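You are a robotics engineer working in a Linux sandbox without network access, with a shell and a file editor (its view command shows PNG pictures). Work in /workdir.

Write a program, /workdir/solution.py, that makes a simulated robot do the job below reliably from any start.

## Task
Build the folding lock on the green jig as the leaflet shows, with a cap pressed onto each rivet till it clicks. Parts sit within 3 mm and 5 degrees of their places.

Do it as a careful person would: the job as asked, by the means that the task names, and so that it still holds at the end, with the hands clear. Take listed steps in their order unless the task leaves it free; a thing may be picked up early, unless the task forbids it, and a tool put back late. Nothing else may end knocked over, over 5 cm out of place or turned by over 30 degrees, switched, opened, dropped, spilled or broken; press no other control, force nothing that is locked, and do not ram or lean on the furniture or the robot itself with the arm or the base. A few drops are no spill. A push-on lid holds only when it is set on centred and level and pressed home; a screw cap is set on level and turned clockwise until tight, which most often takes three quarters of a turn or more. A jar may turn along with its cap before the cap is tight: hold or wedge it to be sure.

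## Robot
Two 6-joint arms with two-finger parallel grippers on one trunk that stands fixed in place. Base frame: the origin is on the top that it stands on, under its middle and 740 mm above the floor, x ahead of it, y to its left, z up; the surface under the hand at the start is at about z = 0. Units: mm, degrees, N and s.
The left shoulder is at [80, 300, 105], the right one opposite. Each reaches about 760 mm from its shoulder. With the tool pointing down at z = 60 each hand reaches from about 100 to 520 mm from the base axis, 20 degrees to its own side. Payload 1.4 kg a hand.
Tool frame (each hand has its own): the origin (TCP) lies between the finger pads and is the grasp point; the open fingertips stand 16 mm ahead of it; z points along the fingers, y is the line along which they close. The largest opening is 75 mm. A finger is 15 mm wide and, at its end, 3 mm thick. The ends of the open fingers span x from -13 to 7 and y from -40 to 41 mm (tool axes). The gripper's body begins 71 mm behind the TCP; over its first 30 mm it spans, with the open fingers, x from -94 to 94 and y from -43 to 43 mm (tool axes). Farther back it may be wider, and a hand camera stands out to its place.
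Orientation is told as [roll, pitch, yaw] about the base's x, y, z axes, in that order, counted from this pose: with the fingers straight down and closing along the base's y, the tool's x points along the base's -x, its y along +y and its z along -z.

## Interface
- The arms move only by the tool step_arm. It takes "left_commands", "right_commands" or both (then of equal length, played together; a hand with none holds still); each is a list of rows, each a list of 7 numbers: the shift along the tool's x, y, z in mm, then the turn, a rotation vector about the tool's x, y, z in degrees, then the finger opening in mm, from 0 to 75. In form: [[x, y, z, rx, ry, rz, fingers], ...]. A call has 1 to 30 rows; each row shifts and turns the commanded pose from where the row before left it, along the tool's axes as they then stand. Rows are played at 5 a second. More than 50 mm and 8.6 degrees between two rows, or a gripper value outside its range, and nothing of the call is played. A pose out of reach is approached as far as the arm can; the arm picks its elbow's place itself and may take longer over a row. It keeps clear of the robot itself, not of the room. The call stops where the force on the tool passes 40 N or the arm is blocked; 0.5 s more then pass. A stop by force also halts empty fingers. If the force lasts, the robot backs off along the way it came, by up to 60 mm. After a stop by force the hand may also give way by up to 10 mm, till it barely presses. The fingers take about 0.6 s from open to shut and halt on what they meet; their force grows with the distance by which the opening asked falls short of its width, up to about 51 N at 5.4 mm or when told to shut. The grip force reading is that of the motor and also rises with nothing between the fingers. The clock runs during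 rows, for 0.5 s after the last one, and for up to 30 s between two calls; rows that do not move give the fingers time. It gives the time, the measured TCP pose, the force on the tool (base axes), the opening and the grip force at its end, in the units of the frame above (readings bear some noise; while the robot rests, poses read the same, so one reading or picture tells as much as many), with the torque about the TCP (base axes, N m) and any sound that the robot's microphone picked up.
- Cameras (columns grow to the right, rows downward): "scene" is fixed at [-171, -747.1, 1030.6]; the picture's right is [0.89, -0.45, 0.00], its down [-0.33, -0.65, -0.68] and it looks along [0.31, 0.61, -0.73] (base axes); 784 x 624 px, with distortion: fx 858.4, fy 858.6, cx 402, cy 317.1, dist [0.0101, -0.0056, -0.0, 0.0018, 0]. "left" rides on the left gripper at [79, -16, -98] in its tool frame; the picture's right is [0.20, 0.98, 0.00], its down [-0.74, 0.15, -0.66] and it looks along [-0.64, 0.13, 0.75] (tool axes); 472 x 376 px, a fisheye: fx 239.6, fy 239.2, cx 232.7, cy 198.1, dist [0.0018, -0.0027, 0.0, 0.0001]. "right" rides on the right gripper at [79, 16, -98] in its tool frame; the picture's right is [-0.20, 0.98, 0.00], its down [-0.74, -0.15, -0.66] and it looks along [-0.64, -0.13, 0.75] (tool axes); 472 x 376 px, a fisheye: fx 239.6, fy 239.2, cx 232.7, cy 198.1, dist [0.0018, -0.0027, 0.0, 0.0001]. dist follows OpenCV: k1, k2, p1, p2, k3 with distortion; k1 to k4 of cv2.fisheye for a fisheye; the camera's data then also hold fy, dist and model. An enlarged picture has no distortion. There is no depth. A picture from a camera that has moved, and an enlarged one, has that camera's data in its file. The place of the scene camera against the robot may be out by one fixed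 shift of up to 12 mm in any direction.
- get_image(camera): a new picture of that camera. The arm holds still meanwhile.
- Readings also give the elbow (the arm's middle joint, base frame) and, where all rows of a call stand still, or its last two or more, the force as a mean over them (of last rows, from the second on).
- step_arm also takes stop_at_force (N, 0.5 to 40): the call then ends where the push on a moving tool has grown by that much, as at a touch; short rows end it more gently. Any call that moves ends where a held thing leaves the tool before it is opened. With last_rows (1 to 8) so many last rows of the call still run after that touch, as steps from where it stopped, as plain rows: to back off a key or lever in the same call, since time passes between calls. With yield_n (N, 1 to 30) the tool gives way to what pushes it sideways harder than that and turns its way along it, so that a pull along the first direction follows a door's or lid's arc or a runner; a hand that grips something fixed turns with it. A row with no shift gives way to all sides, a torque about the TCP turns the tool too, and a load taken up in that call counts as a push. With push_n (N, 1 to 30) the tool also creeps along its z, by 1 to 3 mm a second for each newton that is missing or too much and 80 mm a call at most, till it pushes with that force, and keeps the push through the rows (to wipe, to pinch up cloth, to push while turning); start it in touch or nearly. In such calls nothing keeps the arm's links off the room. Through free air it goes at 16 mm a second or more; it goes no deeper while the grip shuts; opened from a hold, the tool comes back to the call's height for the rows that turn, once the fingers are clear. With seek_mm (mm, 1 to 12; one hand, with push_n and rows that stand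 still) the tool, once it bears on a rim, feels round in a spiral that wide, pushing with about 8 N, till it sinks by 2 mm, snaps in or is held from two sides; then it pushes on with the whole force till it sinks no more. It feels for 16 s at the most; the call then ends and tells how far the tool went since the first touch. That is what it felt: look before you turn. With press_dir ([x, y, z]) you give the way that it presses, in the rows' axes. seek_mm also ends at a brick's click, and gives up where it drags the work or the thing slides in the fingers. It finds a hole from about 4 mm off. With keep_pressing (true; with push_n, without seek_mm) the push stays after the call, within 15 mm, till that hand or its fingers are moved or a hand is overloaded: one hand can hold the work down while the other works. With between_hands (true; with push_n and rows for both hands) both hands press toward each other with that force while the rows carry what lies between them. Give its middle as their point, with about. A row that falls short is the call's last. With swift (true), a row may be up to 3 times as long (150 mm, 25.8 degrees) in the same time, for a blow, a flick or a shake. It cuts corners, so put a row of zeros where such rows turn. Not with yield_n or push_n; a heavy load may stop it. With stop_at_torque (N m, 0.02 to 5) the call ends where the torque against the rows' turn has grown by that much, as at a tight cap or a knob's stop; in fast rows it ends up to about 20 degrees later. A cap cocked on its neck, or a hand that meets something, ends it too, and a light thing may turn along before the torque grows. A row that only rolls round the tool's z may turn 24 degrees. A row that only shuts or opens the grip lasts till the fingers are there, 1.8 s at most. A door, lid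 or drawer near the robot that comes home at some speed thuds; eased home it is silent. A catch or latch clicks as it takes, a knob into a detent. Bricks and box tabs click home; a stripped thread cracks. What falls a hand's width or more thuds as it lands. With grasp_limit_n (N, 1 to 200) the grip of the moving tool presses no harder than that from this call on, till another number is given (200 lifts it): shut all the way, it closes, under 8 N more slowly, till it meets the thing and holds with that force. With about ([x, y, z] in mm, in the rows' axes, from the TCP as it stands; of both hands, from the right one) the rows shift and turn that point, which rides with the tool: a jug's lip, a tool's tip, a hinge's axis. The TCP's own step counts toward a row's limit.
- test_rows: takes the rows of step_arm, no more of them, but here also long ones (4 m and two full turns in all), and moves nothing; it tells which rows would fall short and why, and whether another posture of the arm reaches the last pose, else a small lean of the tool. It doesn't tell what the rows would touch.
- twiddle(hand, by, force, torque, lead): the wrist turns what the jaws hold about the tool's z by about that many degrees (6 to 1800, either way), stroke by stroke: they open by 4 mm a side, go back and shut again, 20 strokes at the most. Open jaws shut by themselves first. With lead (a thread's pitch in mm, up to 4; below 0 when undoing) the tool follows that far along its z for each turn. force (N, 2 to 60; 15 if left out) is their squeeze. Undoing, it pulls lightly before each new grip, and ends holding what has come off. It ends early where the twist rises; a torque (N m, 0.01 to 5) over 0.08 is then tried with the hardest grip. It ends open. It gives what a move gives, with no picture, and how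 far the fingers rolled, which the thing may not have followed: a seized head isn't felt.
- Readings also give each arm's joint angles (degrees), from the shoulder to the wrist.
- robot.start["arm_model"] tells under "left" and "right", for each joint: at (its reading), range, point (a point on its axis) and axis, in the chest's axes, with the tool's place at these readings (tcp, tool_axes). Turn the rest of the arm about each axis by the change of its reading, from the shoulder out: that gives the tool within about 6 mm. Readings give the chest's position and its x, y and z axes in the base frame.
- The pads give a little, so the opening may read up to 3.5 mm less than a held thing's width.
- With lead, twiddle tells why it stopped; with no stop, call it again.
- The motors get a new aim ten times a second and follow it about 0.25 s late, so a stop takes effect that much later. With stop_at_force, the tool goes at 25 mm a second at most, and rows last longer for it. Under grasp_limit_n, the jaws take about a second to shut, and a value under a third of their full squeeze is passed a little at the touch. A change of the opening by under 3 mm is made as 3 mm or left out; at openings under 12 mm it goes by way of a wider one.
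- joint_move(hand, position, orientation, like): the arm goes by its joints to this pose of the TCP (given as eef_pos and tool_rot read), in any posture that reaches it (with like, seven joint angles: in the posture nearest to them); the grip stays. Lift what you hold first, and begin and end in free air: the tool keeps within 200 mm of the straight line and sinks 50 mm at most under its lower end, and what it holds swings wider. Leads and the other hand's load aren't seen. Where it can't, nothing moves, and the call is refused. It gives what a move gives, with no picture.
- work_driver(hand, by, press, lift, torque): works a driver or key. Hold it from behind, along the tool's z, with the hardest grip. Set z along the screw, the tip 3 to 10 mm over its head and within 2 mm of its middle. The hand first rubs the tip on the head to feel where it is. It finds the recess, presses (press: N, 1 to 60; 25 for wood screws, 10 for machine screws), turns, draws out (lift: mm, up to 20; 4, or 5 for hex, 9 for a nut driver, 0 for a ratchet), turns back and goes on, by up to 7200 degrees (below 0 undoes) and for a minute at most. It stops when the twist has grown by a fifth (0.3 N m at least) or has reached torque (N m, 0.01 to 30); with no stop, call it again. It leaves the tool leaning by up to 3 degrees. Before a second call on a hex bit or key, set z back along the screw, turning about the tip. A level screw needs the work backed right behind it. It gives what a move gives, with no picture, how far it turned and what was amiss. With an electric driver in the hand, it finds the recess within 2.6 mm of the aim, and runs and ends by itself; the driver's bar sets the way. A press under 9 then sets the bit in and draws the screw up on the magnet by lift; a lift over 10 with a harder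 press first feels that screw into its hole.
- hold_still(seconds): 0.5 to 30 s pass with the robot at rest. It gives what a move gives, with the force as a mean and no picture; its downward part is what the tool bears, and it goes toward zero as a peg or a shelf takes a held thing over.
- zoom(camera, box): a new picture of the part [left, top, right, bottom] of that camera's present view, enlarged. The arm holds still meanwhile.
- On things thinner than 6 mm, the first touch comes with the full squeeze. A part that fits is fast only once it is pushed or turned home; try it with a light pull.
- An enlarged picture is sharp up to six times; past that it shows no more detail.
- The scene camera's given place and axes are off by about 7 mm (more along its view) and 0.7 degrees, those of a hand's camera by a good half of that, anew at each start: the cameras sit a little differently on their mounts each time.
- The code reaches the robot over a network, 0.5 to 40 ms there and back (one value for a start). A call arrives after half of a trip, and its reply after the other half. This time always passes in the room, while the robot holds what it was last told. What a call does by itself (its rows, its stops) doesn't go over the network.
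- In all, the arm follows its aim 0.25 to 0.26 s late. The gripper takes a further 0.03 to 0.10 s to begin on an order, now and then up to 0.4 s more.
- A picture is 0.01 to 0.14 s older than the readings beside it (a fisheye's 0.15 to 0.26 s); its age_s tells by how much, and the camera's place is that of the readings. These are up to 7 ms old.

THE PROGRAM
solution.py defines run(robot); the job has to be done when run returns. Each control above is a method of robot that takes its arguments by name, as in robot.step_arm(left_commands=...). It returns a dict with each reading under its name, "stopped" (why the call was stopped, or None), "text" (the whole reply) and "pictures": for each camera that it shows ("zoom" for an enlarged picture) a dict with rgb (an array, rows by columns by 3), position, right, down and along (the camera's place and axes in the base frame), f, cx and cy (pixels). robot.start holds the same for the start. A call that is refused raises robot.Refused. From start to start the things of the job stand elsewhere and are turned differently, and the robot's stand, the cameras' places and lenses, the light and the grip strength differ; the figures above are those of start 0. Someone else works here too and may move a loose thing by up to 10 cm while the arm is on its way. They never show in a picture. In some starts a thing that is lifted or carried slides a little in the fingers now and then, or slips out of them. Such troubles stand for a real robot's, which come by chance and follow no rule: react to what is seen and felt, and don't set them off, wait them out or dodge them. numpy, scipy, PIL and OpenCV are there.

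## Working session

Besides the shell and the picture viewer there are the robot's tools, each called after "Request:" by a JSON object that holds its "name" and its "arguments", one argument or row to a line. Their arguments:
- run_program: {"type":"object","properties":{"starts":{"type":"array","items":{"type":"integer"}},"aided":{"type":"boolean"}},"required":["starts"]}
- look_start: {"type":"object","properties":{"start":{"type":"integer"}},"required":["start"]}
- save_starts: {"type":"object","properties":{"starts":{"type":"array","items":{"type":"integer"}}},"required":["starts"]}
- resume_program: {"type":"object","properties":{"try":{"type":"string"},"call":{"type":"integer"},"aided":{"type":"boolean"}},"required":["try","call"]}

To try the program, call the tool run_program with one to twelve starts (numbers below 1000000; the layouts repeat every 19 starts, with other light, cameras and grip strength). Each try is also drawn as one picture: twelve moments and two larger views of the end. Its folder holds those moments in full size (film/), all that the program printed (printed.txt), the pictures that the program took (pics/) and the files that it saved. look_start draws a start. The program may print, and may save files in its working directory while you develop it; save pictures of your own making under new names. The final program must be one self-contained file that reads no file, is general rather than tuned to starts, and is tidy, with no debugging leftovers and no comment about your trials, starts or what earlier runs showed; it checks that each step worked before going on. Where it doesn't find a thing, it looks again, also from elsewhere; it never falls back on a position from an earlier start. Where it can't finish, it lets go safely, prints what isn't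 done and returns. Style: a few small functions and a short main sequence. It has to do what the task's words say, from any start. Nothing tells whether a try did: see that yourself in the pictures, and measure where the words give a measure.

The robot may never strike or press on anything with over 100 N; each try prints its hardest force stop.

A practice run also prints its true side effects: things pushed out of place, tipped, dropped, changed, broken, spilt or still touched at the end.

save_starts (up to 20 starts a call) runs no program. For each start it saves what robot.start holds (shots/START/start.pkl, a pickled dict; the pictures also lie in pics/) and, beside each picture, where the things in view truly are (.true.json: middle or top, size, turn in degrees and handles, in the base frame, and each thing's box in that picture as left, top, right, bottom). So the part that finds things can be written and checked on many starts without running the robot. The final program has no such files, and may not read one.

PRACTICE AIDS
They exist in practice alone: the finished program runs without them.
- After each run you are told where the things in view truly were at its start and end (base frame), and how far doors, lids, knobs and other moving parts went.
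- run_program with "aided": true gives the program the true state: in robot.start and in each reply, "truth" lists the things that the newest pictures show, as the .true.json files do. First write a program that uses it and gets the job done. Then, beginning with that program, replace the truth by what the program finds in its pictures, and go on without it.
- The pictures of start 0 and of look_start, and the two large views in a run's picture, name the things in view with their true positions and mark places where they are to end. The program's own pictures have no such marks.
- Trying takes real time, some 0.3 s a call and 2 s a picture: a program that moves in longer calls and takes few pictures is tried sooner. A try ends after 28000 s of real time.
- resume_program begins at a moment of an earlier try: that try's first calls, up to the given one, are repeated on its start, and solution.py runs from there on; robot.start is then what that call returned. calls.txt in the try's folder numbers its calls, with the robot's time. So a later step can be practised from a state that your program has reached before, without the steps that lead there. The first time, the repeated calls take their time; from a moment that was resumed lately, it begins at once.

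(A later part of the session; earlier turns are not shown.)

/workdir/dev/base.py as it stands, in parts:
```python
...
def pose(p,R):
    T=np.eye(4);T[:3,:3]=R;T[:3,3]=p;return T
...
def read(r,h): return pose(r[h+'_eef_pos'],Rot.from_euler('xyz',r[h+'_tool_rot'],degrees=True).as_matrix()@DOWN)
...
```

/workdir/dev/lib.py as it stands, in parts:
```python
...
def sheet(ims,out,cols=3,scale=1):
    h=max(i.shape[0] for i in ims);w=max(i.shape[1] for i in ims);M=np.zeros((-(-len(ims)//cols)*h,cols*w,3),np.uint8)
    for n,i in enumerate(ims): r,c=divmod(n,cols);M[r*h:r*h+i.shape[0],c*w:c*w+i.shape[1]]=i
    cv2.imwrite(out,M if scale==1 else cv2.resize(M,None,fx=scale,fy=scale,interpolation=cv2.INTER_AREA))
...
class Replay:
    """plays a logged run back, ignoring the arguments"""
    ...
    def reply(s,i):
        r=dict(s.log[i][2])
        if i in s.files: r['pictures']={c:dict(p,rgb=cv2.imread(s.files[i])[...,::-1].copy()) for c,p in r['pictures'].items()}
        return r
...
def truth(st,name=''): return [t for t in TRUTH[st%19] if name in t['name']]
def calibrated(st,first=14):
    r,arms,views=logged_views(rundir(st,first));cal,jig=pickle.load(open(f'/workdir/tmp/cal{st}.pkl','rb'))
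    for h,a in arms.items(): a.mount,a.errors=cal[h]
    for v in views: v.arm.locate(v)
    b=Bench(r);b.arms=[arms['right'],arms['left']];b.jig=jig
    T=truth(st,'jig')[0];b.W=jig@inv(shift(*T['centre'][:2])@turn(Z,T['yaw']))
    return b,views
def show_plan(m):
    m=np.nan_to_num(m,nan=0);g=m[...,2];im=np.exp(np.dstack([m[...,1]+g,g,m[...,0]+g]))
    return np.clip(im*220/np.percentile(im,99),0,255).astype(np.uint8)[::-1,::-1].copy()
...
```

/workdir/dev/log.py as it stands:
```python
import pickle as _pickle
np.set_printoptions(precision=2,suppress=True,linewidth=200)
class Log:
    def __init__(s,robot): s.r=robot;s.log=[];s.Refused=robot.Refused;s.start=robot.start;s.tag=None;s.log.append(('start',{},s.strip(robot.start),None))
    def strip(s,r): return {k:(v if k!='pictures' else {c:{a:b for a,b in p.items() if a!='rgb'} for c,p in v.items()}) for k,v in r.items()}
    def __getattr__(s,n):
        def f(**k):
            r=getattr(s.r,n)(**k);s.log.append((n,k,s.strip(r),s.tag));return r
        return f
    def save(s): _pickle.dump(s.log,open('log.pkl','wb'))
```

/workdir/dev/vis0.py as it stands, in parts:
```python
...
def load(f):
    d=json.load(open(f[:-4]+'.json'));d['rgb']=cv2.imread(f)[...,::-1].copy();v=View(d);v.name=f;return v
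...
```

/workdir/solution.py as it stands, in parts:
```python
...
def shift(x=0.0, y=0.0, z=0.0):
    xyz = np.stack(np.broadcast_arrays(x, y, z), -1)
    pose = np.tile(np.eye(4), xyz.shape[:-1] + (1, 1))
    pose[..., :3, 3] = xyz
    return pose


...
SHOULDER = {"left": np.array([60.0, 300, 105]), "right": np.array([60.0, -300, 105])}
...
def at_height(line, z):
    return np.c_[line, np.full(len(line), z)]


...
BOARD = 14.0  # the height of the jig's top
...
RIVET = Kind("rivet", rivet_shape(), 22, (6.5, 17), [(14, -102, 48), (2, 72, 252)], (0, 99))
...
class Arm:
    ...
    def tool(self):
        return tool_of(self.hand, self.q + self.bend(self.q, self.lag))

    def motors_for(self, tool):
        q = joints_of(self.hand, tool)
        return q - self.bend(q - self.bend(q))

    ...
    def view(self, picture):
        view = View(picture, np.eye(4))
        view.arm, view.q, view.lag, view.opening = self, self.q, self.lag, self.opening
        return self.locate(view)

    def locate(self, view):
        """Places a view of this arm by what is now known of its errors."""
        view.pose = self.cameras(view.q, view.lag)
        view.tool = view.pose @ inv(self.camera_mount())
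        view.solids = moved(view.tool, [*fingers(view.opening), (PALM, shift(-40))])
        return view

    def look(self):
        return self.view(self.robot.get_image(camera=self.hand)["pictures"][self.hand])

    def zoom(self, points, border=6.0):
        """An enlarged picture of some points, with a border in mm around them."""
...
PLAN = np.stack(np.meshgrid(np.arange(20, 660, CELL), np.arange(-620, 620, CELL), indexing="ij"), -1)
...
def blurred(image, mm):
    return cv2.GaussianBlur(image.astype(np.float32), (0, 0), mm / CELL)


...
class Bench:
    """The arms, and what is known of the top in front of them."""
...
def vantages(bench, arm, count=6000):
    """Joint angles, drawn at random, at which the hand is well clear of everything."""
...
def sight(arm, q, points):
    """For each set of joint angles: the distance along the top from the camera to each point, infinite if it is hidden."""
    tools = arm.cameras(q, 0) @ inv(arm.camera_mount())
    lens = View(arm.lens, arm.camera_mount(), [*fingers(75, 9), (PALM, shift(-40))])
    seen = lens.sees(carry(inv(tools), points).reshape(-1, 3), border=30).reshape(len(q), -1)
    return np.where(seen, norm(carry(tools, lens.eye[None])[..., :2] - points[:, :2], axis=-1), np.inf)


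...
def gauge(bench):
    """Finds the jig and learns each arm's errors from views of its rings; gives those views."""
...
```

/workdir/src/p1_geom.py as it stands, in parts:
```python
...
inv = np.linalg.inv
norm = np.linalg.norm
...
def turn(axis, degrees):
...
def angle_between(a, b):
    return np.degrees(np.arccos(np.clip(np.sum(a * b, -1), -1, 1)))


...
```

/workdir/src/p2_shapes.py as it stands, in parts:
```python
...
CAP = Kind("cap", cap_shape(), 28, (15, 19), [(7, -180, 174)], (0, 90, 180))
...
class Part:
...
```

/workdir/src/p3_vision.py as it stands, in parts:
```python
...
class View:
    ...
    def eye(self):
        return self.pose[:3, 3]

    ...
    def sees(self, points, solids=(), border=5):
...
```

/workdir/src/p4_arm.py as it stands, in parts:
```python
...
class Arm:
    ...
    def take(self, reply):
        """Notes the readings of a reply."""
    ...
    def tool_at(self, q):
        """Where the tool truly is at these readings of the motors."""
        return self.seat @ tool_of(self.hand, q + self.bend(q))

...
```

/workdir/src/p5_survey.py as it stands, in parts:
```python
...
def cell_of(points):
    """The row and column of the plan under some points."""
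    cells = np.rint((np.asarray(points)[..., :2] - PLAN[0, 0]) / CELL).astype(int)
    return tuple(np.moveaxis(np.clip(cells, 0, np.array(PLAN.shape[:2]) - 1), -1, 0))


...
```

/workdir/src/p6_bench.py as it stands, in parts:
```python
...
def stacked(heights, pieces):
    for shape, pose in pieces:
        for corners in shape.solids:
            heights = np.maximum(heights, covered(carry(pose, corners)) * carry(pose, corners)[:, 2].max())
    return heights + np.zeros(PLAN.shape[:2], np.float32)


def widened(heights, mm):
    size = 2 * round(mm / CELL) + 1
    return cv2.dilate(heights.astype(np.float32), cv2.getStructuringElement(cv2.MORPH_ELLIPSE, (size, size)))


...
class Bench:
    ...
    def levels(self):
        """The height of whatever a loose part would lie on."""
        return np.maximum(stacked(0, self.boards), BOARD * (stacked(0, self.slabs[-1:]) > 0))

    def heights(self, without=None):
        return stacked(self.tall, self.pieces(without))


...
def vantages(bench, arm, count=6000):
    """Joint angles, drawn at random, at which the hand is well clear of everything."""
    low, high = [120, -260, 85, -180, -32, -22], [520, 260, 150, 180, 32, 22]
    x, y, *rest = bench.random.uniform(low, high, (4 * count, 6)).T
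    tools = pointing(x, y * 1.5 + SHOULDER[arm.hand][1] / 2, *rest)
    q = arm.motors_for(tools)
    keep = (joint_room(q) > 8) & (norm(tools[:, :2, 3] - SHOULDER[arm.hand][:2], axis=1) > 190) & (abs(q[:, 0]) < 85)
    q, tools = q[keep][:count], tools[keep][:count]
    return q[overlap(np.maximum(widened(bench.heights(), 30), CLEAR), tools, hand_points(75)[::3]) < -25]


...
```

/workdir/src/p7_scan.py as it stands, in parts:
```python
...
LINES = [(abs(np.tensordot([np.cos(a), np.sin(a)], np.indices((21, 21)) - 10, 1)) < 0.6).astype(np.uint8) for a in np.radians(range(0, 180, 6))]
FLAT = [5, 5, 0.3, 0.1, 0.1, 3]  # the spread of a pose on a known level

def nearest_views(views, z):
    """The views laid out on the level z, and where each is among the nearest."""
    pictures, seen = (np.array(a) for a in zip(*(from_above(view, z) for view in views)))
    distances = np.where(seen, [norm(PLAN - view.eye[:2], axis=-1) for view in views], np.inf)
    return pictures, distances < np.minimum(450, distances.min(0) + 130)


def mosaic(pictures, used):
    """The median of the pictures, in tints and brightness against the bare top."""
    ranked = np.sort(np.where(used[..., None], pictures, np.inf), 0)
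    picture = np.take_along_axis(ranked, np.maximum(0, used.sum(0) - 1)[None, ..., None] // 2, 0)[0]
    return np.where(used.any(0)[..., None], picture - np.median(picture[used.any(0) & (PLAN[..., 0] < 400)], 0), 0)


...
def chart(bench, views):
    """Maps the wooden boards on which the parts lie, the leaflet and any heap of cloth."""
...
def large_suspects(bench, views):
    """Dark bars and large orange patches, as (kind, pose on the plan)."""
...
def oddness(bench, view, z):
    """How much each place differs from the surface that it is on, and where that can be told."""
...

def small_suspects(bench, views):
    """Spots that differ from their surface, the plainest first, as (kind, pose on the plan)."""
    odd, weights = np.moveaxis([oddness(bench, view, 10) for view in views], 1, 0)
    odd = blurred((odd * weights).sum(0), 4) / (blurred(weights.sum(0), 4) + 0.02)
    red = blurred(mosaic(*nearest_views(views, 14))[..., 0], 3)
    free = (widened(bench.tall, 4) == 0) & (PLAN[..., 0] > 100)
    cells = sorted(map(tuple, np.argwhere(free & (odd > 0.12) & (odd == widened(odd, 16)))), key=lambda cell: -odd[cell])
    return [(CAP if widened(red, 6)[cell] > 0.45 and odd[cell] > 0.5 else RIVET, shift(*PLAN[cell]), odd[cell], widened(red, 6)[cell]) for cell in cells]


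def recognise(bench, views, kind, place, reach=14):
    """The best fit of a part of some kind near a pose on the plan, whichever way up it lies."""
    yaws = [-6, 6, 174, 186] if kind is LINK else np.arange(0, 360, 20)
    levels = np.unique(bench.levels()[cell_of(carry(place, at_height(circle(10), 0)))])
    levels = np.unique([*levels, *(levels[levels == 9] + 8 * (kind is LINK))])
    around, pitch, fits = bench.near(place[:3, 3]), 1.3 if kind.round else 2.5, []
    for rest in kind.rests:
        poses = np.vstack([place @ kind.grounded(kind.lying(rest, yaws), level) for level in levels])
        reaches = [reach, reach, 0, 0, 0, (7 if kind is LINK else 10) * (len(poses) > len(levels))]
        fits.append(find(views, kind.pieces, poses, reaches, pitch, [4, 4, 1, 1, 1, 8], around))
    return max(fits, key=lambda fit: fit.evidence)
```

View /workdir/tmp/m.png

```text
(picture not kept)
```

```bash
cd /workdir; cat > dev/s14.py <<'E'
exec(open('dev/lib.py').read())
def closest(views,p,n=3):
    return sorted([v for v in views if v.sees(p[None,:3,3]+[0,0,10]).all()],key=lambda v:norm(v.eye[:2]-p[:2,3]))[:n]
for st in [20,21,22,26,32,36,23,25]:
    b,views=calibrated(st);chart(b,views);L=large_suspects(b,views)
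    for k,p in L:
        f=recognise(b,closest(views,p),k,p,20)
        if f.match>.35: b.loose.append(Part(k,f.pose))
    F=small_suspects(b,views);big=widened(stacked(0,[p.piece for p in b.loose]),12)>0
    t=time.time();T=[];Fa=[];C=[]
    for k,p,o,r in F:
        if big[cell_of(p[:3,3])] or o<.17: continue
        V=closest(views,p);f=recognise(b,V,k,p,12);m=(inv(b.W)@f.pose@[*k.middle,1])[:3];tilt=angle_between(f.pose[:3,2],np.array([0,0,1.]))
        d=min(truth(st,'steel'),key=lambda t:norm(np.array(t['centre'][:2])-m[:2]));e=m-d['centre']
        if k is CAP: C.append('%.2f/%.0f'%(f.match,tilt))
        elif norm(e[:2])<12: T.append('%.2f/%.0f:%d(%.0f,%.0f|%.0f)'%(f.match,tilt,d['tilt'],norm(e[:2]),e[2],norm(V[0].eye[:2]-m[:2])))
        else: Fa.append('%.2f'%f.match)
    print(st,'%.1fs'%(time.time()-t),*T,'\n    false',*Fa,'\n    caps',*C)
E
python3 dev/s14.py
```

```text
20 8.5s 0.44/1:0(0,-1|114) 0.47/1:0(1,-1|34) 0.57/0:0(0,-0|59) 0.66/0:0(1,-1|28) 0.33/1:0(1,-3|169) 0.13/99:99(5,0|34) 
    false 0.09 0.24 0.23 0.15 0.16 0.32 0.35 0.27 
    caps 0.51/90 0.70/180 0.59/1 0.47/1 0.70/1 0.68/0
21 5.5s 0.52/1:0(2,-1|48) 0.47/1:0(1,-2|96) 0.61/1:0(2,-1|47) 0.20/0:99(8,6|40) 0.30/98:99(2,-1|88) 
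    false 0.18 0.21 0.17 0.16 0.14 0.18 
    caps 0.66/1 0.62/0 0.66/0 0.70/0 0.65/0 0.59/0
22 4.7s 0.53/1:0(1,0|52) 0.53/98:99(1,-1|150) 0.54/1:0(1,-2|116) 0.50/2:0(2,-1|125) 0.27/0:0(1,-1|160) 
    false 0.21 0.21 0.14 0.23 0.13 0.39 
    caps 0.77/0 0.71/0 0.72/0 0.74/0 0.53/0 0.72/0
26 4.5s 0.58/1:0(0,-1|69) 0.60/1:0(1,-1|32) 0.41/1:0(1,-1|29) 0.43/1:0(1,-1|103) 0.41/1:0(1,-0|168) 0.34/98:99(2,-2|111) 
    false 0.13 0.22 0.13 
    caps 0.63/1 0.41/180 0.64/0 0.72/0 0.65/0 0.68/0
32 7.5s 0.61/0:0(1,-1|29) 0.50/1:0(1,-2|61) 0.48/2:0(1,-2|107) 0.54/1:0(0,-1|68) 0.29/1:0(1,-2|196) 0.21/0:99(7,6|61) 
    false 0.18 0.13 0.23 0.25 0.20 0.20 0.35 0.20 0.38 0.21 
    caps 0.71/180 0.71/180 0.76/179 0.65/1 0.67/1 0.76/0
36 5.2s 0.60/0:0(1,-0|24) 0.33/1:0(0,-2|123) 0.58/1:0(0,0|44) 0.56/2:0(0,-1|46) 0.58/1:0(1,-2|91) 0.43/99:99(0,-2|163) 
    false 0.18 0.12 0.20 0.13 0.09 0.26 0.36 
    caps 0.69/1 0.57/1 0.60/0 0.67/0 0.61/1 0.71/0
23 6.5s 0.54/0:0(0,-2|31) 0.55/1:0(1,-1|39) 0.54/1:0(0,-2|117) 0.52/2:0(1,0|133) 0.36/0:0(0,-1|231) 0.33/1:0(2,-2|140) 
    false 0.24 0.16 0.16 0.23 0.36 0.29 0.18 0.33 
    caps 0.69/0 0.58/0 0.73/1 0.79/1 0.78/0 0.74/0
25 7.1s 0.61/0:0(1,-1|10) 0.33/1:0(1,-0|122) 0.37/1:0(1,-1|92) 0.15/99:99(10,-1|15) 0.21/2:99(6,5|32) 
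    false 0.15 0.17 0.13 0.10 0.13 0.19 0.18 0.11 0.15 0.20 0.26 0.21 
    caps 0.64/1 0.64/1 0.62/0 0.70/0 0.24/89 0.71/0 0.57/1
```

```bash
cd /workdir; python3 - <<'E'
s=open('src/p7_scan.py').read()
a=s.index("def small_suspects");b=s.index("def recognise")
s=s[:a]+'''def small_suspects(bench, views):
    """Spots that differ from their surface, the plainest first, as (kind, pose on the plan)."""
    odd, weights = np.moveaxis([oddness(bench, view, 10) for view in views], 1, 0)
    odd = blurred((odd * weights).sum(0), 4) / (blurred(weights.sum(0), 4) + 0.02)
    orange = (widened(blurred(mosaic(*nearest_views(views, 14))[..., 0], 3), 6) > 0.42) & (odd > 0.5)
    beside = widened(stacked(0, [part.piece for part in bench.loose if not part.kind.round]), 12) > 0
    rank = odd * np.where(beside, 0.4, 1) * np.where(bench.levels() == BOARD, 0.5, 1)
    cells = np.argwhere((widened(bench.tall, 4) == 0) & (odd > 0.13) & (odd == widened(odd, 16)))
    return [(CAP if orange[i, j] else RIVET, shift(*PLAN[i, j])) for i, j in sorted(cells, key=lambda c: -rank[c[0], c[1]])]


'''+s[b:]
s+='''def visits(bench, points, within):
    """Brings a camera near to each of some points; yields its arm and the numbers of the points that are then in view."""
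    places = [vantages(bench, arm) for arm in bench.arms]
    distances = np.array([sight(arm, q, points) for arm, q in zip(bench.arms, places)], object)
    least = np.array([np.maximum(d.min(0), within - 25) + norm(points - SHOULDER[arm.hand], axis=1) / 100
                      for arm, d in zip(bench.arms, distances)], float)
    for n, (arm, q) in enumerate(zip(bench.arms, places)):
        near = (distances[n] < least[n] + 25) & (least.argmin(0) == n)
        while near.any():
            best = np.argmax(near.sum(1) - norm(q - arm.q, axis=1) / 100 - 9 * ~near.any(1))
            arm.grip = 75.0
            travel(bench, arm, arm.tool_at(q[best]))
            yield arm, np.flatnonzero(near[best])
            near &= ~near[best]


'''
s=s.replace("distances = np.array([sight(arm, q, points) for arm, q in zip(bench.arms, places)], object)","distances = [sight(arm, q, points) for arm, q in zip(bench.arms, places)]").replace("for arm, d in zip(bench.arms, distances)], float)","for arm, d in zip(bench.arms, distances)])")
s=s.replace("FLAT = [","WORK_AREA = (PLAN[..., 0] > 110) & (np.min([norm(PLAN - p[:2], axis=-1) for p in SHOULDER.values()], 0) < 540)\nFLAT = [",1)
import re
s=re.sub(r"LINES = .*\n","",s)
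open('src/p7_scan.py','w').write(s)
E
cat > dev/e9.py <<'E'
def run(robot):
    robot=Log(robot)
    try:
        bench=Bench(robot);views=gauge(bench);views=[v.arm.locate(v) for v in views];chart(bench,views)
        _pickle.dump(({a.hand:(a.mount,a.errors) for a in bench.arms},bench.jig),open('cal.pkl','wb'))
        area=WORK_AREA&(bench.tall==0);robot.tag='area'
        views=[arm.look() for arm,_ in visits(bench,at_height(PLAN[::20,::20][area[::20,::20]],10),170)]
        for k,p in large_suspects(bench,views):
            V=sorted([v for v in views if v.sees(p[None,:3,3]+[0,0,10]).all()],key=lambda v:norm(v.eye[:2]-p[:2,3]))[:3]
            f=recognise(bench,V,k,p,20)
            if f.match>.35: bench.loose.append(Part(k,f.pose))
        F=[s for s in small_suspects(bench,views) if area[cell_of(s[1][:3,3])]][:16]
        print(len(views),len(bench.loose),sum(k is CAP for k,p in F))
        for rep in range(2):
            G=[s for s in F if rep==0 or s[0] is RIVET]
            P=np.array([[*p[:2,3],14] for k,p in G])
            for arm,ns in visits(bench,P,120):
                for n in ns:
                    robot.tag=(G[n][0].name,G[n][1]);arm.zoom(P[n][None],26)
    finally: robot.save()
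E
cat src/p*.py dev/log.py dev/e9.py > solution.py; cat > dev/s15.py <<'E'
exec(open('dev/lib.py').read())
b,views=calibrated(21);chart(b,views)
def travel(bench,arm,tool): arm.q=arm.motors_for(tool);print(arm.hand,tool[:3,3],arm.q)
area=WORK_AREA&(b.tall==0);t=time.time()
for arm,ns in visits(b,at_height(PLAN[::20,::20][area[::20,::20]],10),170): print('   ',len(ns))
print(time.time()-t)
E
python3 dev/s15.py | paste - - | cut -c1-150
```

```text
right [ 291.46 -180.63  141.91] [ 52.75  -7.89 117.62  75.41 -27.5  103.85]	    43
right [ 502.45 -470.67  123.05] [-34.89  34.38  67.52  69.36  23.88 -90.21]	    29
right [279.69 -98.77 128.05] [ 21.87  12.5   96.73  79.62  23.97 -56.46]	    20
right [ 469.39 -171.61  144.32] [ 32.08  33.83  65.8   79.2  -28.79  70.47]	    16
right [ 310.39 -350.64  137.07] [ 14.1  -13.19 122.66  66.05 -26.09  86.38]	    14
right [ 209.12 -164.48  110.13] [ 22.14 -11.82 120.67  69.26  20.28 -13.06]	    7
right [ 486.13 -504.86  144.13] [-40.87  41.34  52.51  79.53  29.64 -68.06]	    5
right [ 481.58 -397.57  115.08] [-27.76  29.48  75.9   73.83  23.24 -97.86]	    2
right [ 508.37 -182.2   135.89] [  0.33  25.97  79.13  60.01  24.61 -90.94]	    1
left [287.29 348.22 149.47] [ 40.9  -27.66 129.63  63.68 -27.96  97.34]	    44
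left [279.08 192.34 136.67] [  3.73 -11.85 122.6   69.16 -32.29  85.21]	    31
left [446.09 471.79 139.62] [  6.41  25.25  81.22  67.62  30.83 -89.34]	    29
left [198.59 509.07 149.57] [ 31.86  -4.38 109.61  73.73  24.08 -53.26]	    18
left [471.46 391.49 149.27] [ 26.91  20.99  82.03  68.91 -25.85 108.62]	    13
left [301.79  63.53 135.87] [-28.56   9.21  96.51  72.35 -19.86  96.63]	    10
left [281.57 245.65 110.11] [ -0.11 -12.67 119.69  66.01  -6.89  64.19]	    5
left [363.04 183.52 139.09] [-17.16  -7.49 110.61  52.85   5.    74.8 ]	    1
1.3507919311523438	
```

```bash
cd /workdir; sed -i 's/\[520, 260, 150, 180, 32, 22\]/[480, 260, 150, 180, 32, 22]/' src/p6_bench.py; cat src/p*.py dev/log.py dev/e9.py > solution.py
```

```text
(no output)
```

Request:
{"name": "run_program", "arguments": {
  "starts": [38,39,40,44,47,49,52,54],
  "aided": true
}}

```text
start 38: the program did not end by itself; ended at 136 s after 71 calls; force stops 0; side effects: none; picture: runs/015_start38/film.png
truly, at the start (base frame, mm): green link jig middle [252.0, 102.0, 19.0], turned 179.0 degrees; steel rivet middle [412.0, -115.0, 22.0], turned 50.0 degrees; steel rivet middle [300.0, -179.0, 22.0], turned 56.0 degrees; steel rivet middle [277.0, -274.0, 22.0], turned -165.0 degrees; steel rivet middle [316.0, -296.0, 22.0], turned -161.0 degrees; steel rivet middle [274.0, -98.0, 14.0], turned 56.0 degrees; steel rivet middle [240.0, -230.0, 22.0], turned 109.0 degrees; black link middle [205.0, 435.0, 21.0], turned -90.0 degrees; black link middle [253.0, 435.0, 21.0], turned -90.0 degrees; black link middle [301.0, 435.0, 21.0], turned -90.0 degrees; black link middle [349.0, 435.0, 21.0], turned -90.0 degrees; black link middle [397.0, 435.0, 21.0], turned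 -90.0 degrees; black link middle [445.0, 435.0, 21.0], turned -90.0 degrees; orange lock head middle [437.0, -205.0, 24.0], turned -90.0 degrees; orange rivet cap middle [386.0, -186.0, 15.0], turned -14.0 degrees; orange rivet cap middle [221.0, -119.0, 15.0], turned 22.0 degrees
truly, at the end (base frame, mm): green link jig middle [252.0, 102.0, 19.0], turned 179.0 degrees; steel rivet middle [412.0, -115.0, 22.0], turned 50.0 degrees; steel rivet middle [300.0, -179.0, 22.0], turned 56.0 degrees; steel rivet middle [277.0, -274.0, 22.0], turned -165.0 degrees; steel rivet middle [316.0, -296.0, 22.0], turned -161.0 degrees; steel rivet middle [274.0, -98.0, 14.0], turned 56.0 degrees; steel rivet middle [240.0, -230.0, 22.0], turned 109.0 degrees; black link middle [205.0, 435.0, 21.0], turned -90.0 degrees; black link middle [253.0, 435.0, 21.0], turned -90.0 degrees; black link middle [301.0, 435.0, 21.0], turned -90.0 degrees; black link middle [349.0, 435.0, 21.0], turned -90.0 degrees; black link middle [397.0, 435.0, 21.0], turned -90.0 degrees; black link middle [445.0, 435.0, 21.0], turned -90.0 degrees; orange lock head middle [437.0, -205.0, 24.0], turned -90.0 degrees; orange rivet cap middle [386.0, -186.0, 15.0], turned -14.0 degrees; orange rivet cap middle [221.0, -119.0, 15.0], turned 22.0 degrees

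start 39: the program ran to its end; ended at 266 s after 145 calls; force stops 0; side effects: none; picture: runs/015_start39/film.png
truly, at the start (base frame, mm): green link jig middle [355.0, 65.0, 19.0], turned -90.0 degrees; steel rivet middle [289.0, -315.0, 22.0], turned -42.0 degrees; steel rivet middle [266.0, -254.0, 22.0], turned -114.0 degrees; steel rivet middle [301.0, -375.0, 7.0], turned -145.0 degrees; steel rivet middle [474.0, -226.0, 22.0], turned 119.0 degrees; steel rivet middle [302.0, -205.0, 22.0], turned 25.0 degrees; steel rivet middle [394.0, -345.0, 22.0], turned -57.0 degrees; black link middle [255.0, 385.0, 21.0], turned -90.0 degrees; black link middle [303.0, 385.0, 21.0], turned -90.0 degrees; black link middle [351.0, 385.0, 21.0], turned -90.0 degrees; black link middle [399.0, 385.0, 21.0], turned -90.0 degrees; black link middle [447.0, 385.0, 21.0], turned -90.0 degrees; black link middle [495.0, 385.0, 21.0], turned -90.0 degrees; orange lock head middle [493.0, -340.0, 24.0], turned -22.0 degrees; orange rivet cap middle [242.0, -343.0, 15.0], turned -80.0 degrees; orange rivet cap middle [194.0, -383.0, 9.0], turned 150.0 degrees
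truly, at the end (base frame, mm): green link jig middle [355.0, 65.0, 19.0], turned -90.0 degrees; steel rivet middle [289.0, -315.0, 22.0], turned -42.0 degrees; steel rivet middle [266.0, -254.0, 22.0], turned -114.0 degrees; steel rivet middle [301.0, -375.0, 7.0], turned -145.0 degrees; steel rivet middle [474.0, -226.0, 22.0], turned 119.0 degrees; steel rivet middle [302.0, -205.0, 22.0], turned 25.0 degrees; steel rivet middle [394.0, -345.0, 22.0], turned -57.0 degrees; black link middle [255.0, 385.0, 21.0], turned -90.0 degrees; black link middle [303.0, 385.0, 21.0], turned -90.0 degrees; black link middle [351.0, 385.0, 21.0], turned -90.0 degrees; black link middle [399.0, 385.0, 21.0], turned -90.0 degrees; black link middle [447.0, 385.0, 21.0], turned -90.0 degrees; black link middle [495.0, 385.0, 21.0], turned -90.0 degrees; orange lock head middle [493.0, -340.0, 24.0], turned -22.0 degrees; orange rivet cap middle [242.0, -343.0, 15.0], turned -80.0 degrees; orange rivet cap middle [194.0, -383.0, 9.0], turned 150.0 degrees
18 6 6

start 40: the program ran to its end; ended at 260 s after 146 calls; force stops 0; side effects: none; picture: runs/015_start40/film.png
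truly, at the start (base frame, mm): green link jig middle [305.0, 115.0, 19.0], turned -90.0 degrees; steel rivet middle [271.0, -179.0, 22.0], turned 121.0 degrees; steel rivet middle [291.0, -297.0, 22.0], turned -28.0 degrees; steel rivet middle [326.0, -325.0, 7.0], turned -174.0 degrees; steel rivet middle [253.0, -324.0, 7.0], turned 41.0 degrees; steel rivet middle [496.0, -122.0, 7.0], turned -73.0 degrees; steel rivet middle [378.0, -265.0, 22.0], turned -33.0 degrees; black link middle [205.0, 435.0, 21.0], turned -90.0 degrees; black link middle [253.0, 435.0, 21.0], turned -90.0 degrees; black link middle [301.0, 435.0, 21.0], turned -90.0 degrees; black link middle [349.0, 435.0, 21.0], turned -90.0 degrees; black link middle [397.0, 435.0, 21.0], turned -90.0 degrees; black link middle [445.0, 435.0, 21.0], turned -90.0 degrees; orange lock head middle [437.0, -205.0, 24.0], turned -90.0 degrees; orange rivet cap middle [293.0, -136.0, 15.0], turned 115.0 degrees; orange rivet cap middle [308.0, -190.0, 15.0], turned -54.0 degrees
truly, at the end (base frame, mm): green link jig middle [305.0, 115.0, 19.0], turned -90.0 degrees; steel rivet middle [271.0, -179.0, 22.0], turned 121.0 degrees; steel rivet middle [291.0, -297.0, 22.0], turned -28.0 degrees; steel rivet middle [326.0, -325.0, 7.0], turned -174.0 degrees; steel rivet middle [253.0, -324.0, 7.0], turned 41.0 degrees; steel rivet middle [496.0, -122.0, 7.0], turned -73.0 degrees; steel rivet middle [378.0, -265.0, 22.0], turned -33.0 degrees; black link middle [205.0, 435.0, 21.0], turned -90.0 degrees; black link middle [253.0, 435.0, 21.0], turned -90.0 degrees; black link middle [301.0, 435.0, 21.0], turned -90.0 degrees; black link middle [349.0, 435.0, 21.0], turned -90.0 degrees; black link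 middle [397.0, 435.0, 21.0], turned -90.0 degrees; black link middle [445.0, 435.0, 21.0], turned -90.0 degrees; orange lock head middle [437.0, -205.0, 24.0], turned -90.0 degrees; orange rivet cap middle [293.0, -136.0, 15.0], turned 115.0 degrees; orange rivet cap middle [308.0, -190.0, 15.0], turned -54.0 degrees
18 5 6

start 44: the program ran to its end; ended at 269 s after 151 calls; force stops 0; side effects: none; picture: runs/015_start44/film.png
truly, at the start (base frame, mm): green link jig middle [355.0, 165.0, 19.0], turned -90.0 degrees; steel rivet middle [263.0, -281.0, 7.0], turned 141.0 degrees; steel rivet middle [427.0, -248.0, 22.0], turned 111.0 degrees; steel rivet middle [345.0, -240.0, 22.0], turned -71.0 degrees; steel rivet middle [399.0, -115.0, 22.0], turned 161.0 degrees; steel rivet middle [418.0, -41.0, 7.0], turned 158.0 degrees; steel rivet middle [308.0, -43.0, 7.0], turned -12.0 degrees; black link middle [255.0, 485.0, 21.0], turned -90.0 degrees; black link middle [303.0, 485.0, 21.0], turned -90.0 degrees; black link middle [351.0, 485.0, 21.0], turned -90.0 degrees; black link middle [399.0, 485.0, 21.0], turned -90.0 degrees; black link middle [447.0, 485.0, 21.0], turned -90.0 degrees; black link middle [495.0, 485.0, 21.0], turned -90.0 degrees; orange lock head middle [546.0, -203.0, 20.0], turned -50.0 degrees; orange rivet cap middle [231.0, -200.0, 15.0], turned -180.0 degrees; orange rivet cap middle [266.0, -121.0, 15.0], turned -144.0 degrees
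truly, at the end (base frame, mm): green link jig middle [355.0, 165.0, 19.0], turned -90.0 degrees; steel rivet middle [263.0, -281.0, 7.0], turned 141.0 degrees; steel rivet middle [427.0, -248.0, 22.0], turned 111.0 degrees; steel rivet middle [345.0, -240.0, 22.0], turned -71.0 degrees; steel rivet middle [399.0, -115.0, 22.0], turned 161.0 degrees; steel rivet middle [418.0, -41.0, 7.0], turned 158.0 degrees; steel rivet middle [308.0, -43.0, 7.0], turned -12.0 degrees; black link middle [255.0, 485.0, 21.0], turned -90.0 degrees; black link middle [303.0, 485.0, 21.0], turned -90.0 degrees; black link middle [351.0, 485.0, 21.0], turned -90.0 degrees; black link middle [399.0, 485.0, 21.0], turned -90.0 degrees; black link middle [447.0, 485.0, 21.0], turned -90.0 degrees; black link middle [495.0, 485.0, 21.0], turned -90.0 degrees; orange lock head middle [546.0, -203.0, 20.0], turned -50.0 degrees; orange rivet cap middle [231.0, -200.0, 15.0], turned -180.0 degrees; orange rivet cap middle [266.0, -121.0, 15.0], turned -144.0 degrees
19 6 5

start 47: the program ran to its end; ended at 293 s after 152 calls; force stops 0; side effects: none; picture: runs/015_start47/film.png
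truly, at the start (base frame, mm): green link jig middle [355.0, 65.0, 19.0], turned -90.0 degrees; steel rivet middle [435.0, -142.0, 7.0], turned 7.0 degrees; steel rivet middle [379.0, -343.0, 22.0], turned -159.0 degrees; steel rivet middle [275.0, -371.0, 7.0], turned -38.0 degrees; steel rivet middle [552.0, -179.0, 7.0], turned -127.0 degrees; steel rivet middle [414.0, -193.0, 22.0], turned -29.0 degrees; steel rivet middle [445.0, -326.0, 22.0], turned 21.0 degrees; black link middle [255.0, 385.0, 21.0], turned -90.0 degrees; black link middle [303.0, 385.0, 21.0], turned -90.0 degrees; black link middle [351.0, 385.0, 21.0], turned -90.0 degrees; black link middle [399.0, 385.0, 21.0], turned -90.0 degrees; black link middle [447.0, 385.0, 21.0], turned -90.0 degrees; black link middle [495.0, 385.0, 21.0], turned -90.0 degrees; orange lock head middle [514.0, -321.0, 24.0], turned 108.0 degrees; orange rivet cap middle [461.0, -231.0, 15.0], turned -77.0 degrees; orange rivet cap middle [495.0, -220.0, 15.0], turned -77.0 degrees
truly, at the end (base frame, mm): green link jig middle [355.0, 65.0, 19.0], turned -90.0 degrees; steel rivet middle [435.0, -142.0, 7.0], turned 7.0 degrees; steel rivet middle [379.0, -343.0, 22.0], turned -159.0 degrees; steel rivet middle [275.0, -371.0, 7.0], turned -38.0 degrees; steel rivet middle [552.0, -179.0, 7.0], turned -127.0 degrees; steel rivet middle [414.0, -193.0, 22.0], turned -29.0 degrees; steel rivet middle [445.0, -326.0, 22.0], turned 21.0 degrees; black link middle [255.0, 385.0, 21.0], turned -90.0 degrees; black link middle [303.0, 385.0, 21.0], turned -90.0 degrees; black link middle [351.0, 385.0, 21.0], turned -90.0 degrees; black link middle [399.0, 385.0, 21.0], turned -90.0 degrees; black link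 middle [447.0, 385.0, 21.0], turned -90.0 degrees; black link middle [495.0, 385.0, 21.0], turned -90.0 degrees; orange lock head middle [514.0, -321.0, 24.0], turned 108.0 degrees; orange rivet cap middle [461.0, -231.0, 15.0], turned -77.0 degrees; orange rivet cap middle [495.0, -220.0, 15.0], turned -77.0 degrees
20 3 4

start 49: the program ran to its end; ended at 264 s after 143 calls; force stops 0; side effects: none; picture: runs/015_start49/film.png
truly, at the start (base frame, mm): green link jig middle [305.0, 15.0, 19.0], turned -90.0 degrees; steel rivet middle [426.0, -223.0, 22.0], turned -116.0 degrees; steel rivet middle [292.0, -341.0, 22.0], turned -178.0 degrees; steel rivet middle [330.0, -322.0, 22.0], turned -153.0 degrees; steel rivet middle [291.0, -257.0, 22.0], turned -45.0 degrees; steel rivet middle [209.0, -231.0, 22.0], turned -127.0 degrees; steel rivet middle [202.0, -359.0, 22.0], turned 26.0 degrees; black link middle [205.0, 335.0, 21.0], turned -90.0 degrees; black link middle [253.0, 335.0, 21.0], turned -90.0 degrees; black link middle [301.0, 335.0, 21.0], turned -90.0 degrees; black link middle [349.0, 335.0, 21.0], turned -90.0 degrees; black link middle [397.0, 335.0, 21.0], turned -90.0 degrees; black link middle [445.0, 335.0, 21.0], turned -90.0 degrees; orange lock head middle [496.0, -341.0, 20.0], turned 63.0 degrees; orange rivet cap middle [209.0, -399.0, 15.0], turned 76.0 degrees; orange rivet cap middle [287.0, -211.0, 15.0], turned -160.0 degrees
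truly, at the end (base frame, mm): green link jig middle [305.0, 15.0, 19.0], turned -90.0 degrees; steel rivet middle [426.0, -223.0, 22.0], turned -116.0 degrees; steel rivet middle [292.0, -341.0, 22.0], turned -178.0 degrees; steel rivet middle [330.0, -322.0, 22.0], turned -153.0 degrees; steel rivet middle [291.0, -257.0, 22.0], turned -45.0 degrees; steel rivet middle [209.0, -231.0, 22.0], turned -127.0 degrees; steel rivet middle [202.0, -359.0, 22.0], turned 26.0 degrees; black link middle [205.0, 335.0, 21.0], turned -90.0 degrees; black link middle [253.0, 335.0, 21.0], turned -90.0 degrees; black link middle [301.0, 335.0, 21.0], turned -90.0 degrees; black link middle [349.0, 335.0, 21.0], turned -90.0 degrees; black link middle [397.0, 335.0, 21.0], turned -90.0 degrees; black link middle [445.0, 335.0, 21.0], turned -90.0 degrees; orange lock head middle [496.0, -341.0, 20.0], turned 63.0 degrees; orange rivet cap middle [209.0, -399.0, 15.0], turned 76.0 degrees; orange rivet cap middle [287.0, -211.0, 15.0], turned -160.0 degrees
16 3 6

start 52: the program did not end by itself; ended at 133 s after 70 calls; force stops 0; side effects: none; picture: runs/015_start52/film.png
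truly, at the start (base frame, mm): green link jig middle [305.0, 15.0, 19.0], turned -90.0 degrees; steel rivet middle [194.0, -422.0, 7.0], turned 0.0 degrees; steel rivet middle [332.0, -399.0, 22.0], turned 91.0 degrees; steel rivet middle [275.0, -267.0, 22.0], turned -20.0 degrees; steel rivet middle [306.0, -221.0, 22.0], turned -169.0 degrees; steel rivet middle [327.0, -349.0, 22.0], turned 179.0 degrees; black link middle [205.0, 335.0, 21.0], turned -90.0 degrees; black link middle [253.0, 335.0, 21.0], turned -90.0 degrees; black link middle [301.0, 335.0, 21.0], turned -90.0 degrees; black link middle [349.0, 335.0, 21.0], turned -90.0 degrees; black link middle [397.0, 335.0, 21.0], turned -90.0 degrees; black link middle [445.0, 335.0, 21.0], turned -90.0 degrees; orange lock head middle [461.0, -270.0, 24.0], turned 21.0 degrees; orange rivet cap middle [234.0, -296.0, 15.0], turned 123.0 degrees; orange rivet cap middle [354.0, -279.0, 15.0], turned -110.0 degrees; orange rivet cap middle [410.0, -384.0, 15.0], turned -19.0 degrees
truly, at the end (base frame, mm): green link jig middle [305.0, 15.0, 19.0], turned -90.0 degrees; steel rivet middle [194.0, -422.0, 7.0], turned 0.0 degrees; steel rivet middle [332.0, -399.0, 22.0], turned 91.0 degrees; steel rivet middle [275.0, -267.0, 22.0], turned -20.0 degrees; steel rivet middle [157.0, -220.0, 7.0], turned -102.0 degrees; steel rivet middle [306.0, -221.0, 22.0], turned -169.0 degrees; steel rivet middle [327.0, -349.0, 22.0], turned 179.0 degrees; black link middle [205.0, 335.0, 21.0], turned -90.0 degrees; black link middle [253.0, 335.0, 21.0], turned -90.0 degrees; black link middle [301.0, 335.0, 21.0], turned -90.0 degrees; black link middle [349.0, 335.0, 21.0], turned -90.0 degrees; black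 link middle [397.0, 335.0, 21.0], turned -90.0 degrees; black link middle [445.0, 335.0, 21.0], turned -90.0 degrees; orange lock head middle [461.0, -270.0, 24.0], turned 21.0 degrees; orange rivet cap middle [222.0, -212.0, 15.0], turned -80.0 degrees; orange rivet cap middle [234.0, -296.0, 15.0], turned 123.0 degrees

start 54: the program ran to its end; ended at 263 s after 146 calls; force stops 0; side effects: none; picture: runs/015_start54/film.png
truly, at the start (base frame, mm): green link jig middle [306.0, -39.0, 19.0], turned -94.0 degrees; steel rivet middle [388.0, -477.0, 7.0], turned -146.0 degrees; steel rivet middle [320.0, -374.0, 22.0], turned 145.0 degrees; steel rivet middle [415.0, -404.0, 22.0], turned 24.0 degrees; steel rivet middle [379.0, -310.0, 22.0], turned -153.0 degrees; steel rivet middle [299.0, -446.0, 22.0], turned 91.0 degrees; steel rivet middle [307.0, -415.0, 22.0], turned -90.0 degrees; black link middle [255.0, 285.0, 21.0], turned -90.0 degrees; black link middle [303.0, 285.0, 21.0], turned -90.0 degrees; black link middle [351.0, 285.0, 21.0], turned -90.0 degrees; black link middle [399.0, 285.0, 21.0], turned -90.0 degrees; black link middle [447.0, 285.0, 21.0], turned -90.0 degrees; black link middle [495.0, 285.0, 21.0], turned -90.0 degrees; orange lock head middle [527.0, -328.0, 24.0], turned 125.0 degrees; orange rivet cap middle [428.0, -485.0, 6.0], turned 13.0 degrees; orange rivet cap middle [284.0, -312.0, 15.0], turned 14.0 degrees
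truly, at the end (base frame, mm): green link jig middle [306.0, -39.0, 19.0], turned -94.0 degrees; steel rivet middle [388.0, -477.0, 7.0], turned -146.0 degrees; steel rivet middle [320.0, -374.0, 22.0], turned 145.0 degrees; steel rivet middle [415.0, -404.0, 22.0], turned 24.0 degrees; steel rivet middle [379.0, -310.0, 22.0], turned -153.0 degrees; steel rivet middle [299.0, -446.0, 22.0], turned 91.0 degrees; steel rivet middle [307.0, -415.0, 22.0], turned -90.0 degrees; black link middle [255.0, 285.0, 21.0], turned -90.0 degrees; black link middle [303.0, 285.0, 21.0], turned -90.0 degrees; black link middle [351.0, 285.0, 21.0], turned -90.0 degrees; black link middle [399.0, 285.0, 21.0], turned -90.0 degrees; black link middle [447.0, 285.0, 21.0], turned -90.0 degrees; black link middle [495.0, 285.0, 21.0], turned -90.0 degrees; orange lock head middle [527.0, -328.0, 24.0], turned 125.0 degrees; orange rivet cap middle [428.0, -485.0, 6.0], turned 13.0 degrees; orange rivet cap middle [284.0, -312.0, 15.0], turned 14.0 degrees
19 3 6
```

```bash
cd /workdir; tail -8 runs/015_start38/printed.txt; tail -8 runs/015_start52/printed.txt; ls runs/015_start38 runs/015_start52; tail -3 runs/015_start38/calls.txt
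```

```text
runs/015_start38:
cal.pkl
calls.txt
film
film.png
pics
printed.txt
solution.py

runs/015_start52:
cal.pkl
calls.txt
film
film.png
pics
printed.txt
solution.py
69 132.9 s get_image
70 136.0 s step_arm
71 136.0 s get_image
```

```bash
cd /workdir; dmesg 2>/dev/null | tail -3; cat /sys/fs/cgroup/memory.events /sys/fs/cgroup/memory.max 2>/dev/null; cat >> dev/lib.py <<'E'
import resource
def rss(): return resource.getrusage(resource.RUSAGE_SELF).ru_maxrss//1024
def loaded(run):
    """bench and all views (with .tag, .i) of a run that saved cal.pkl"""
    r=Replay(run);arms={h:Arm(r,h) for h in('right','left')};views=[];cal,jig=pickle.load(open(run+'/cal.pkl','rb'))
    for h,a in arms.items(): a.mount,a.errors=cal[h]
    for i,(n,k,rep,tag) in enumerate(r.log[1:],1):
        if n=='step_arm':
            for h in arms:
                if h+'_commands' in k: arms[h].take(rep)
        if n in('get_image','zoom'):
            v=arms[k['camera']].view(r.reply(i)['pictures'][k['camera'] if n=='get_image' else 'zoom']);v.tag,v.i=tag,i;views.append(v)
    b=Bench(r);b.arms=[arms['right'],arms['left']];b.jig=jig;st=int(run.rstrip('/').split('start')[1])
    T=truth(st,'jig')[0];b.W=jig@inv(shift(*T['centre'][:2])@turn(Z,T['yaw']))
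    return b,views
E
cat > dev/s15.py <<'E'
exec(open('dev/lib.py').read())
print('base',rss());b,views=loaded('runs/015_start47');print('loaded',rss());chart(b,views[:34]);print('chart',rss())
def travel(bench,arm,tool): pass
area=WORK_AREA&(b.tall==0)
for arm,ns in visits(b,at_height(PLAN[::20,::20][area[::20,::20]],10),170): pass
print('visits',rss())
ims=[]
for st in(47,49,40):
    b,views=loaded(f'runs/015_start{st}');chart(b,views[:34]);V=[v for v in views if v.tag=='area']
    m=mosaic(*nearest_views(V,20));ims.append(show_plan(m))
    red,blue,bright=np.moveaxis(m,-1,0);bare=b.heights()==0;bright=bright-blurred(bright*bare,50)/(blurred(bare,50)+1e-6)
    wood=np.percentile(red[b.levels()==9],75);print(wood)
    ims.append((np.dstack([bright<-.55,abs(red-.05)<.15,red>wood+.13])*255).astype(np.uint8)[::-1,::-1])
sheet(ims,'tmp/m.png',2,1.2)
E
python3 dev/s15.py
```

```text
base 106
loaded 163
chart 603
visits 943
0.2590021
0.26929903
0.26878226
```

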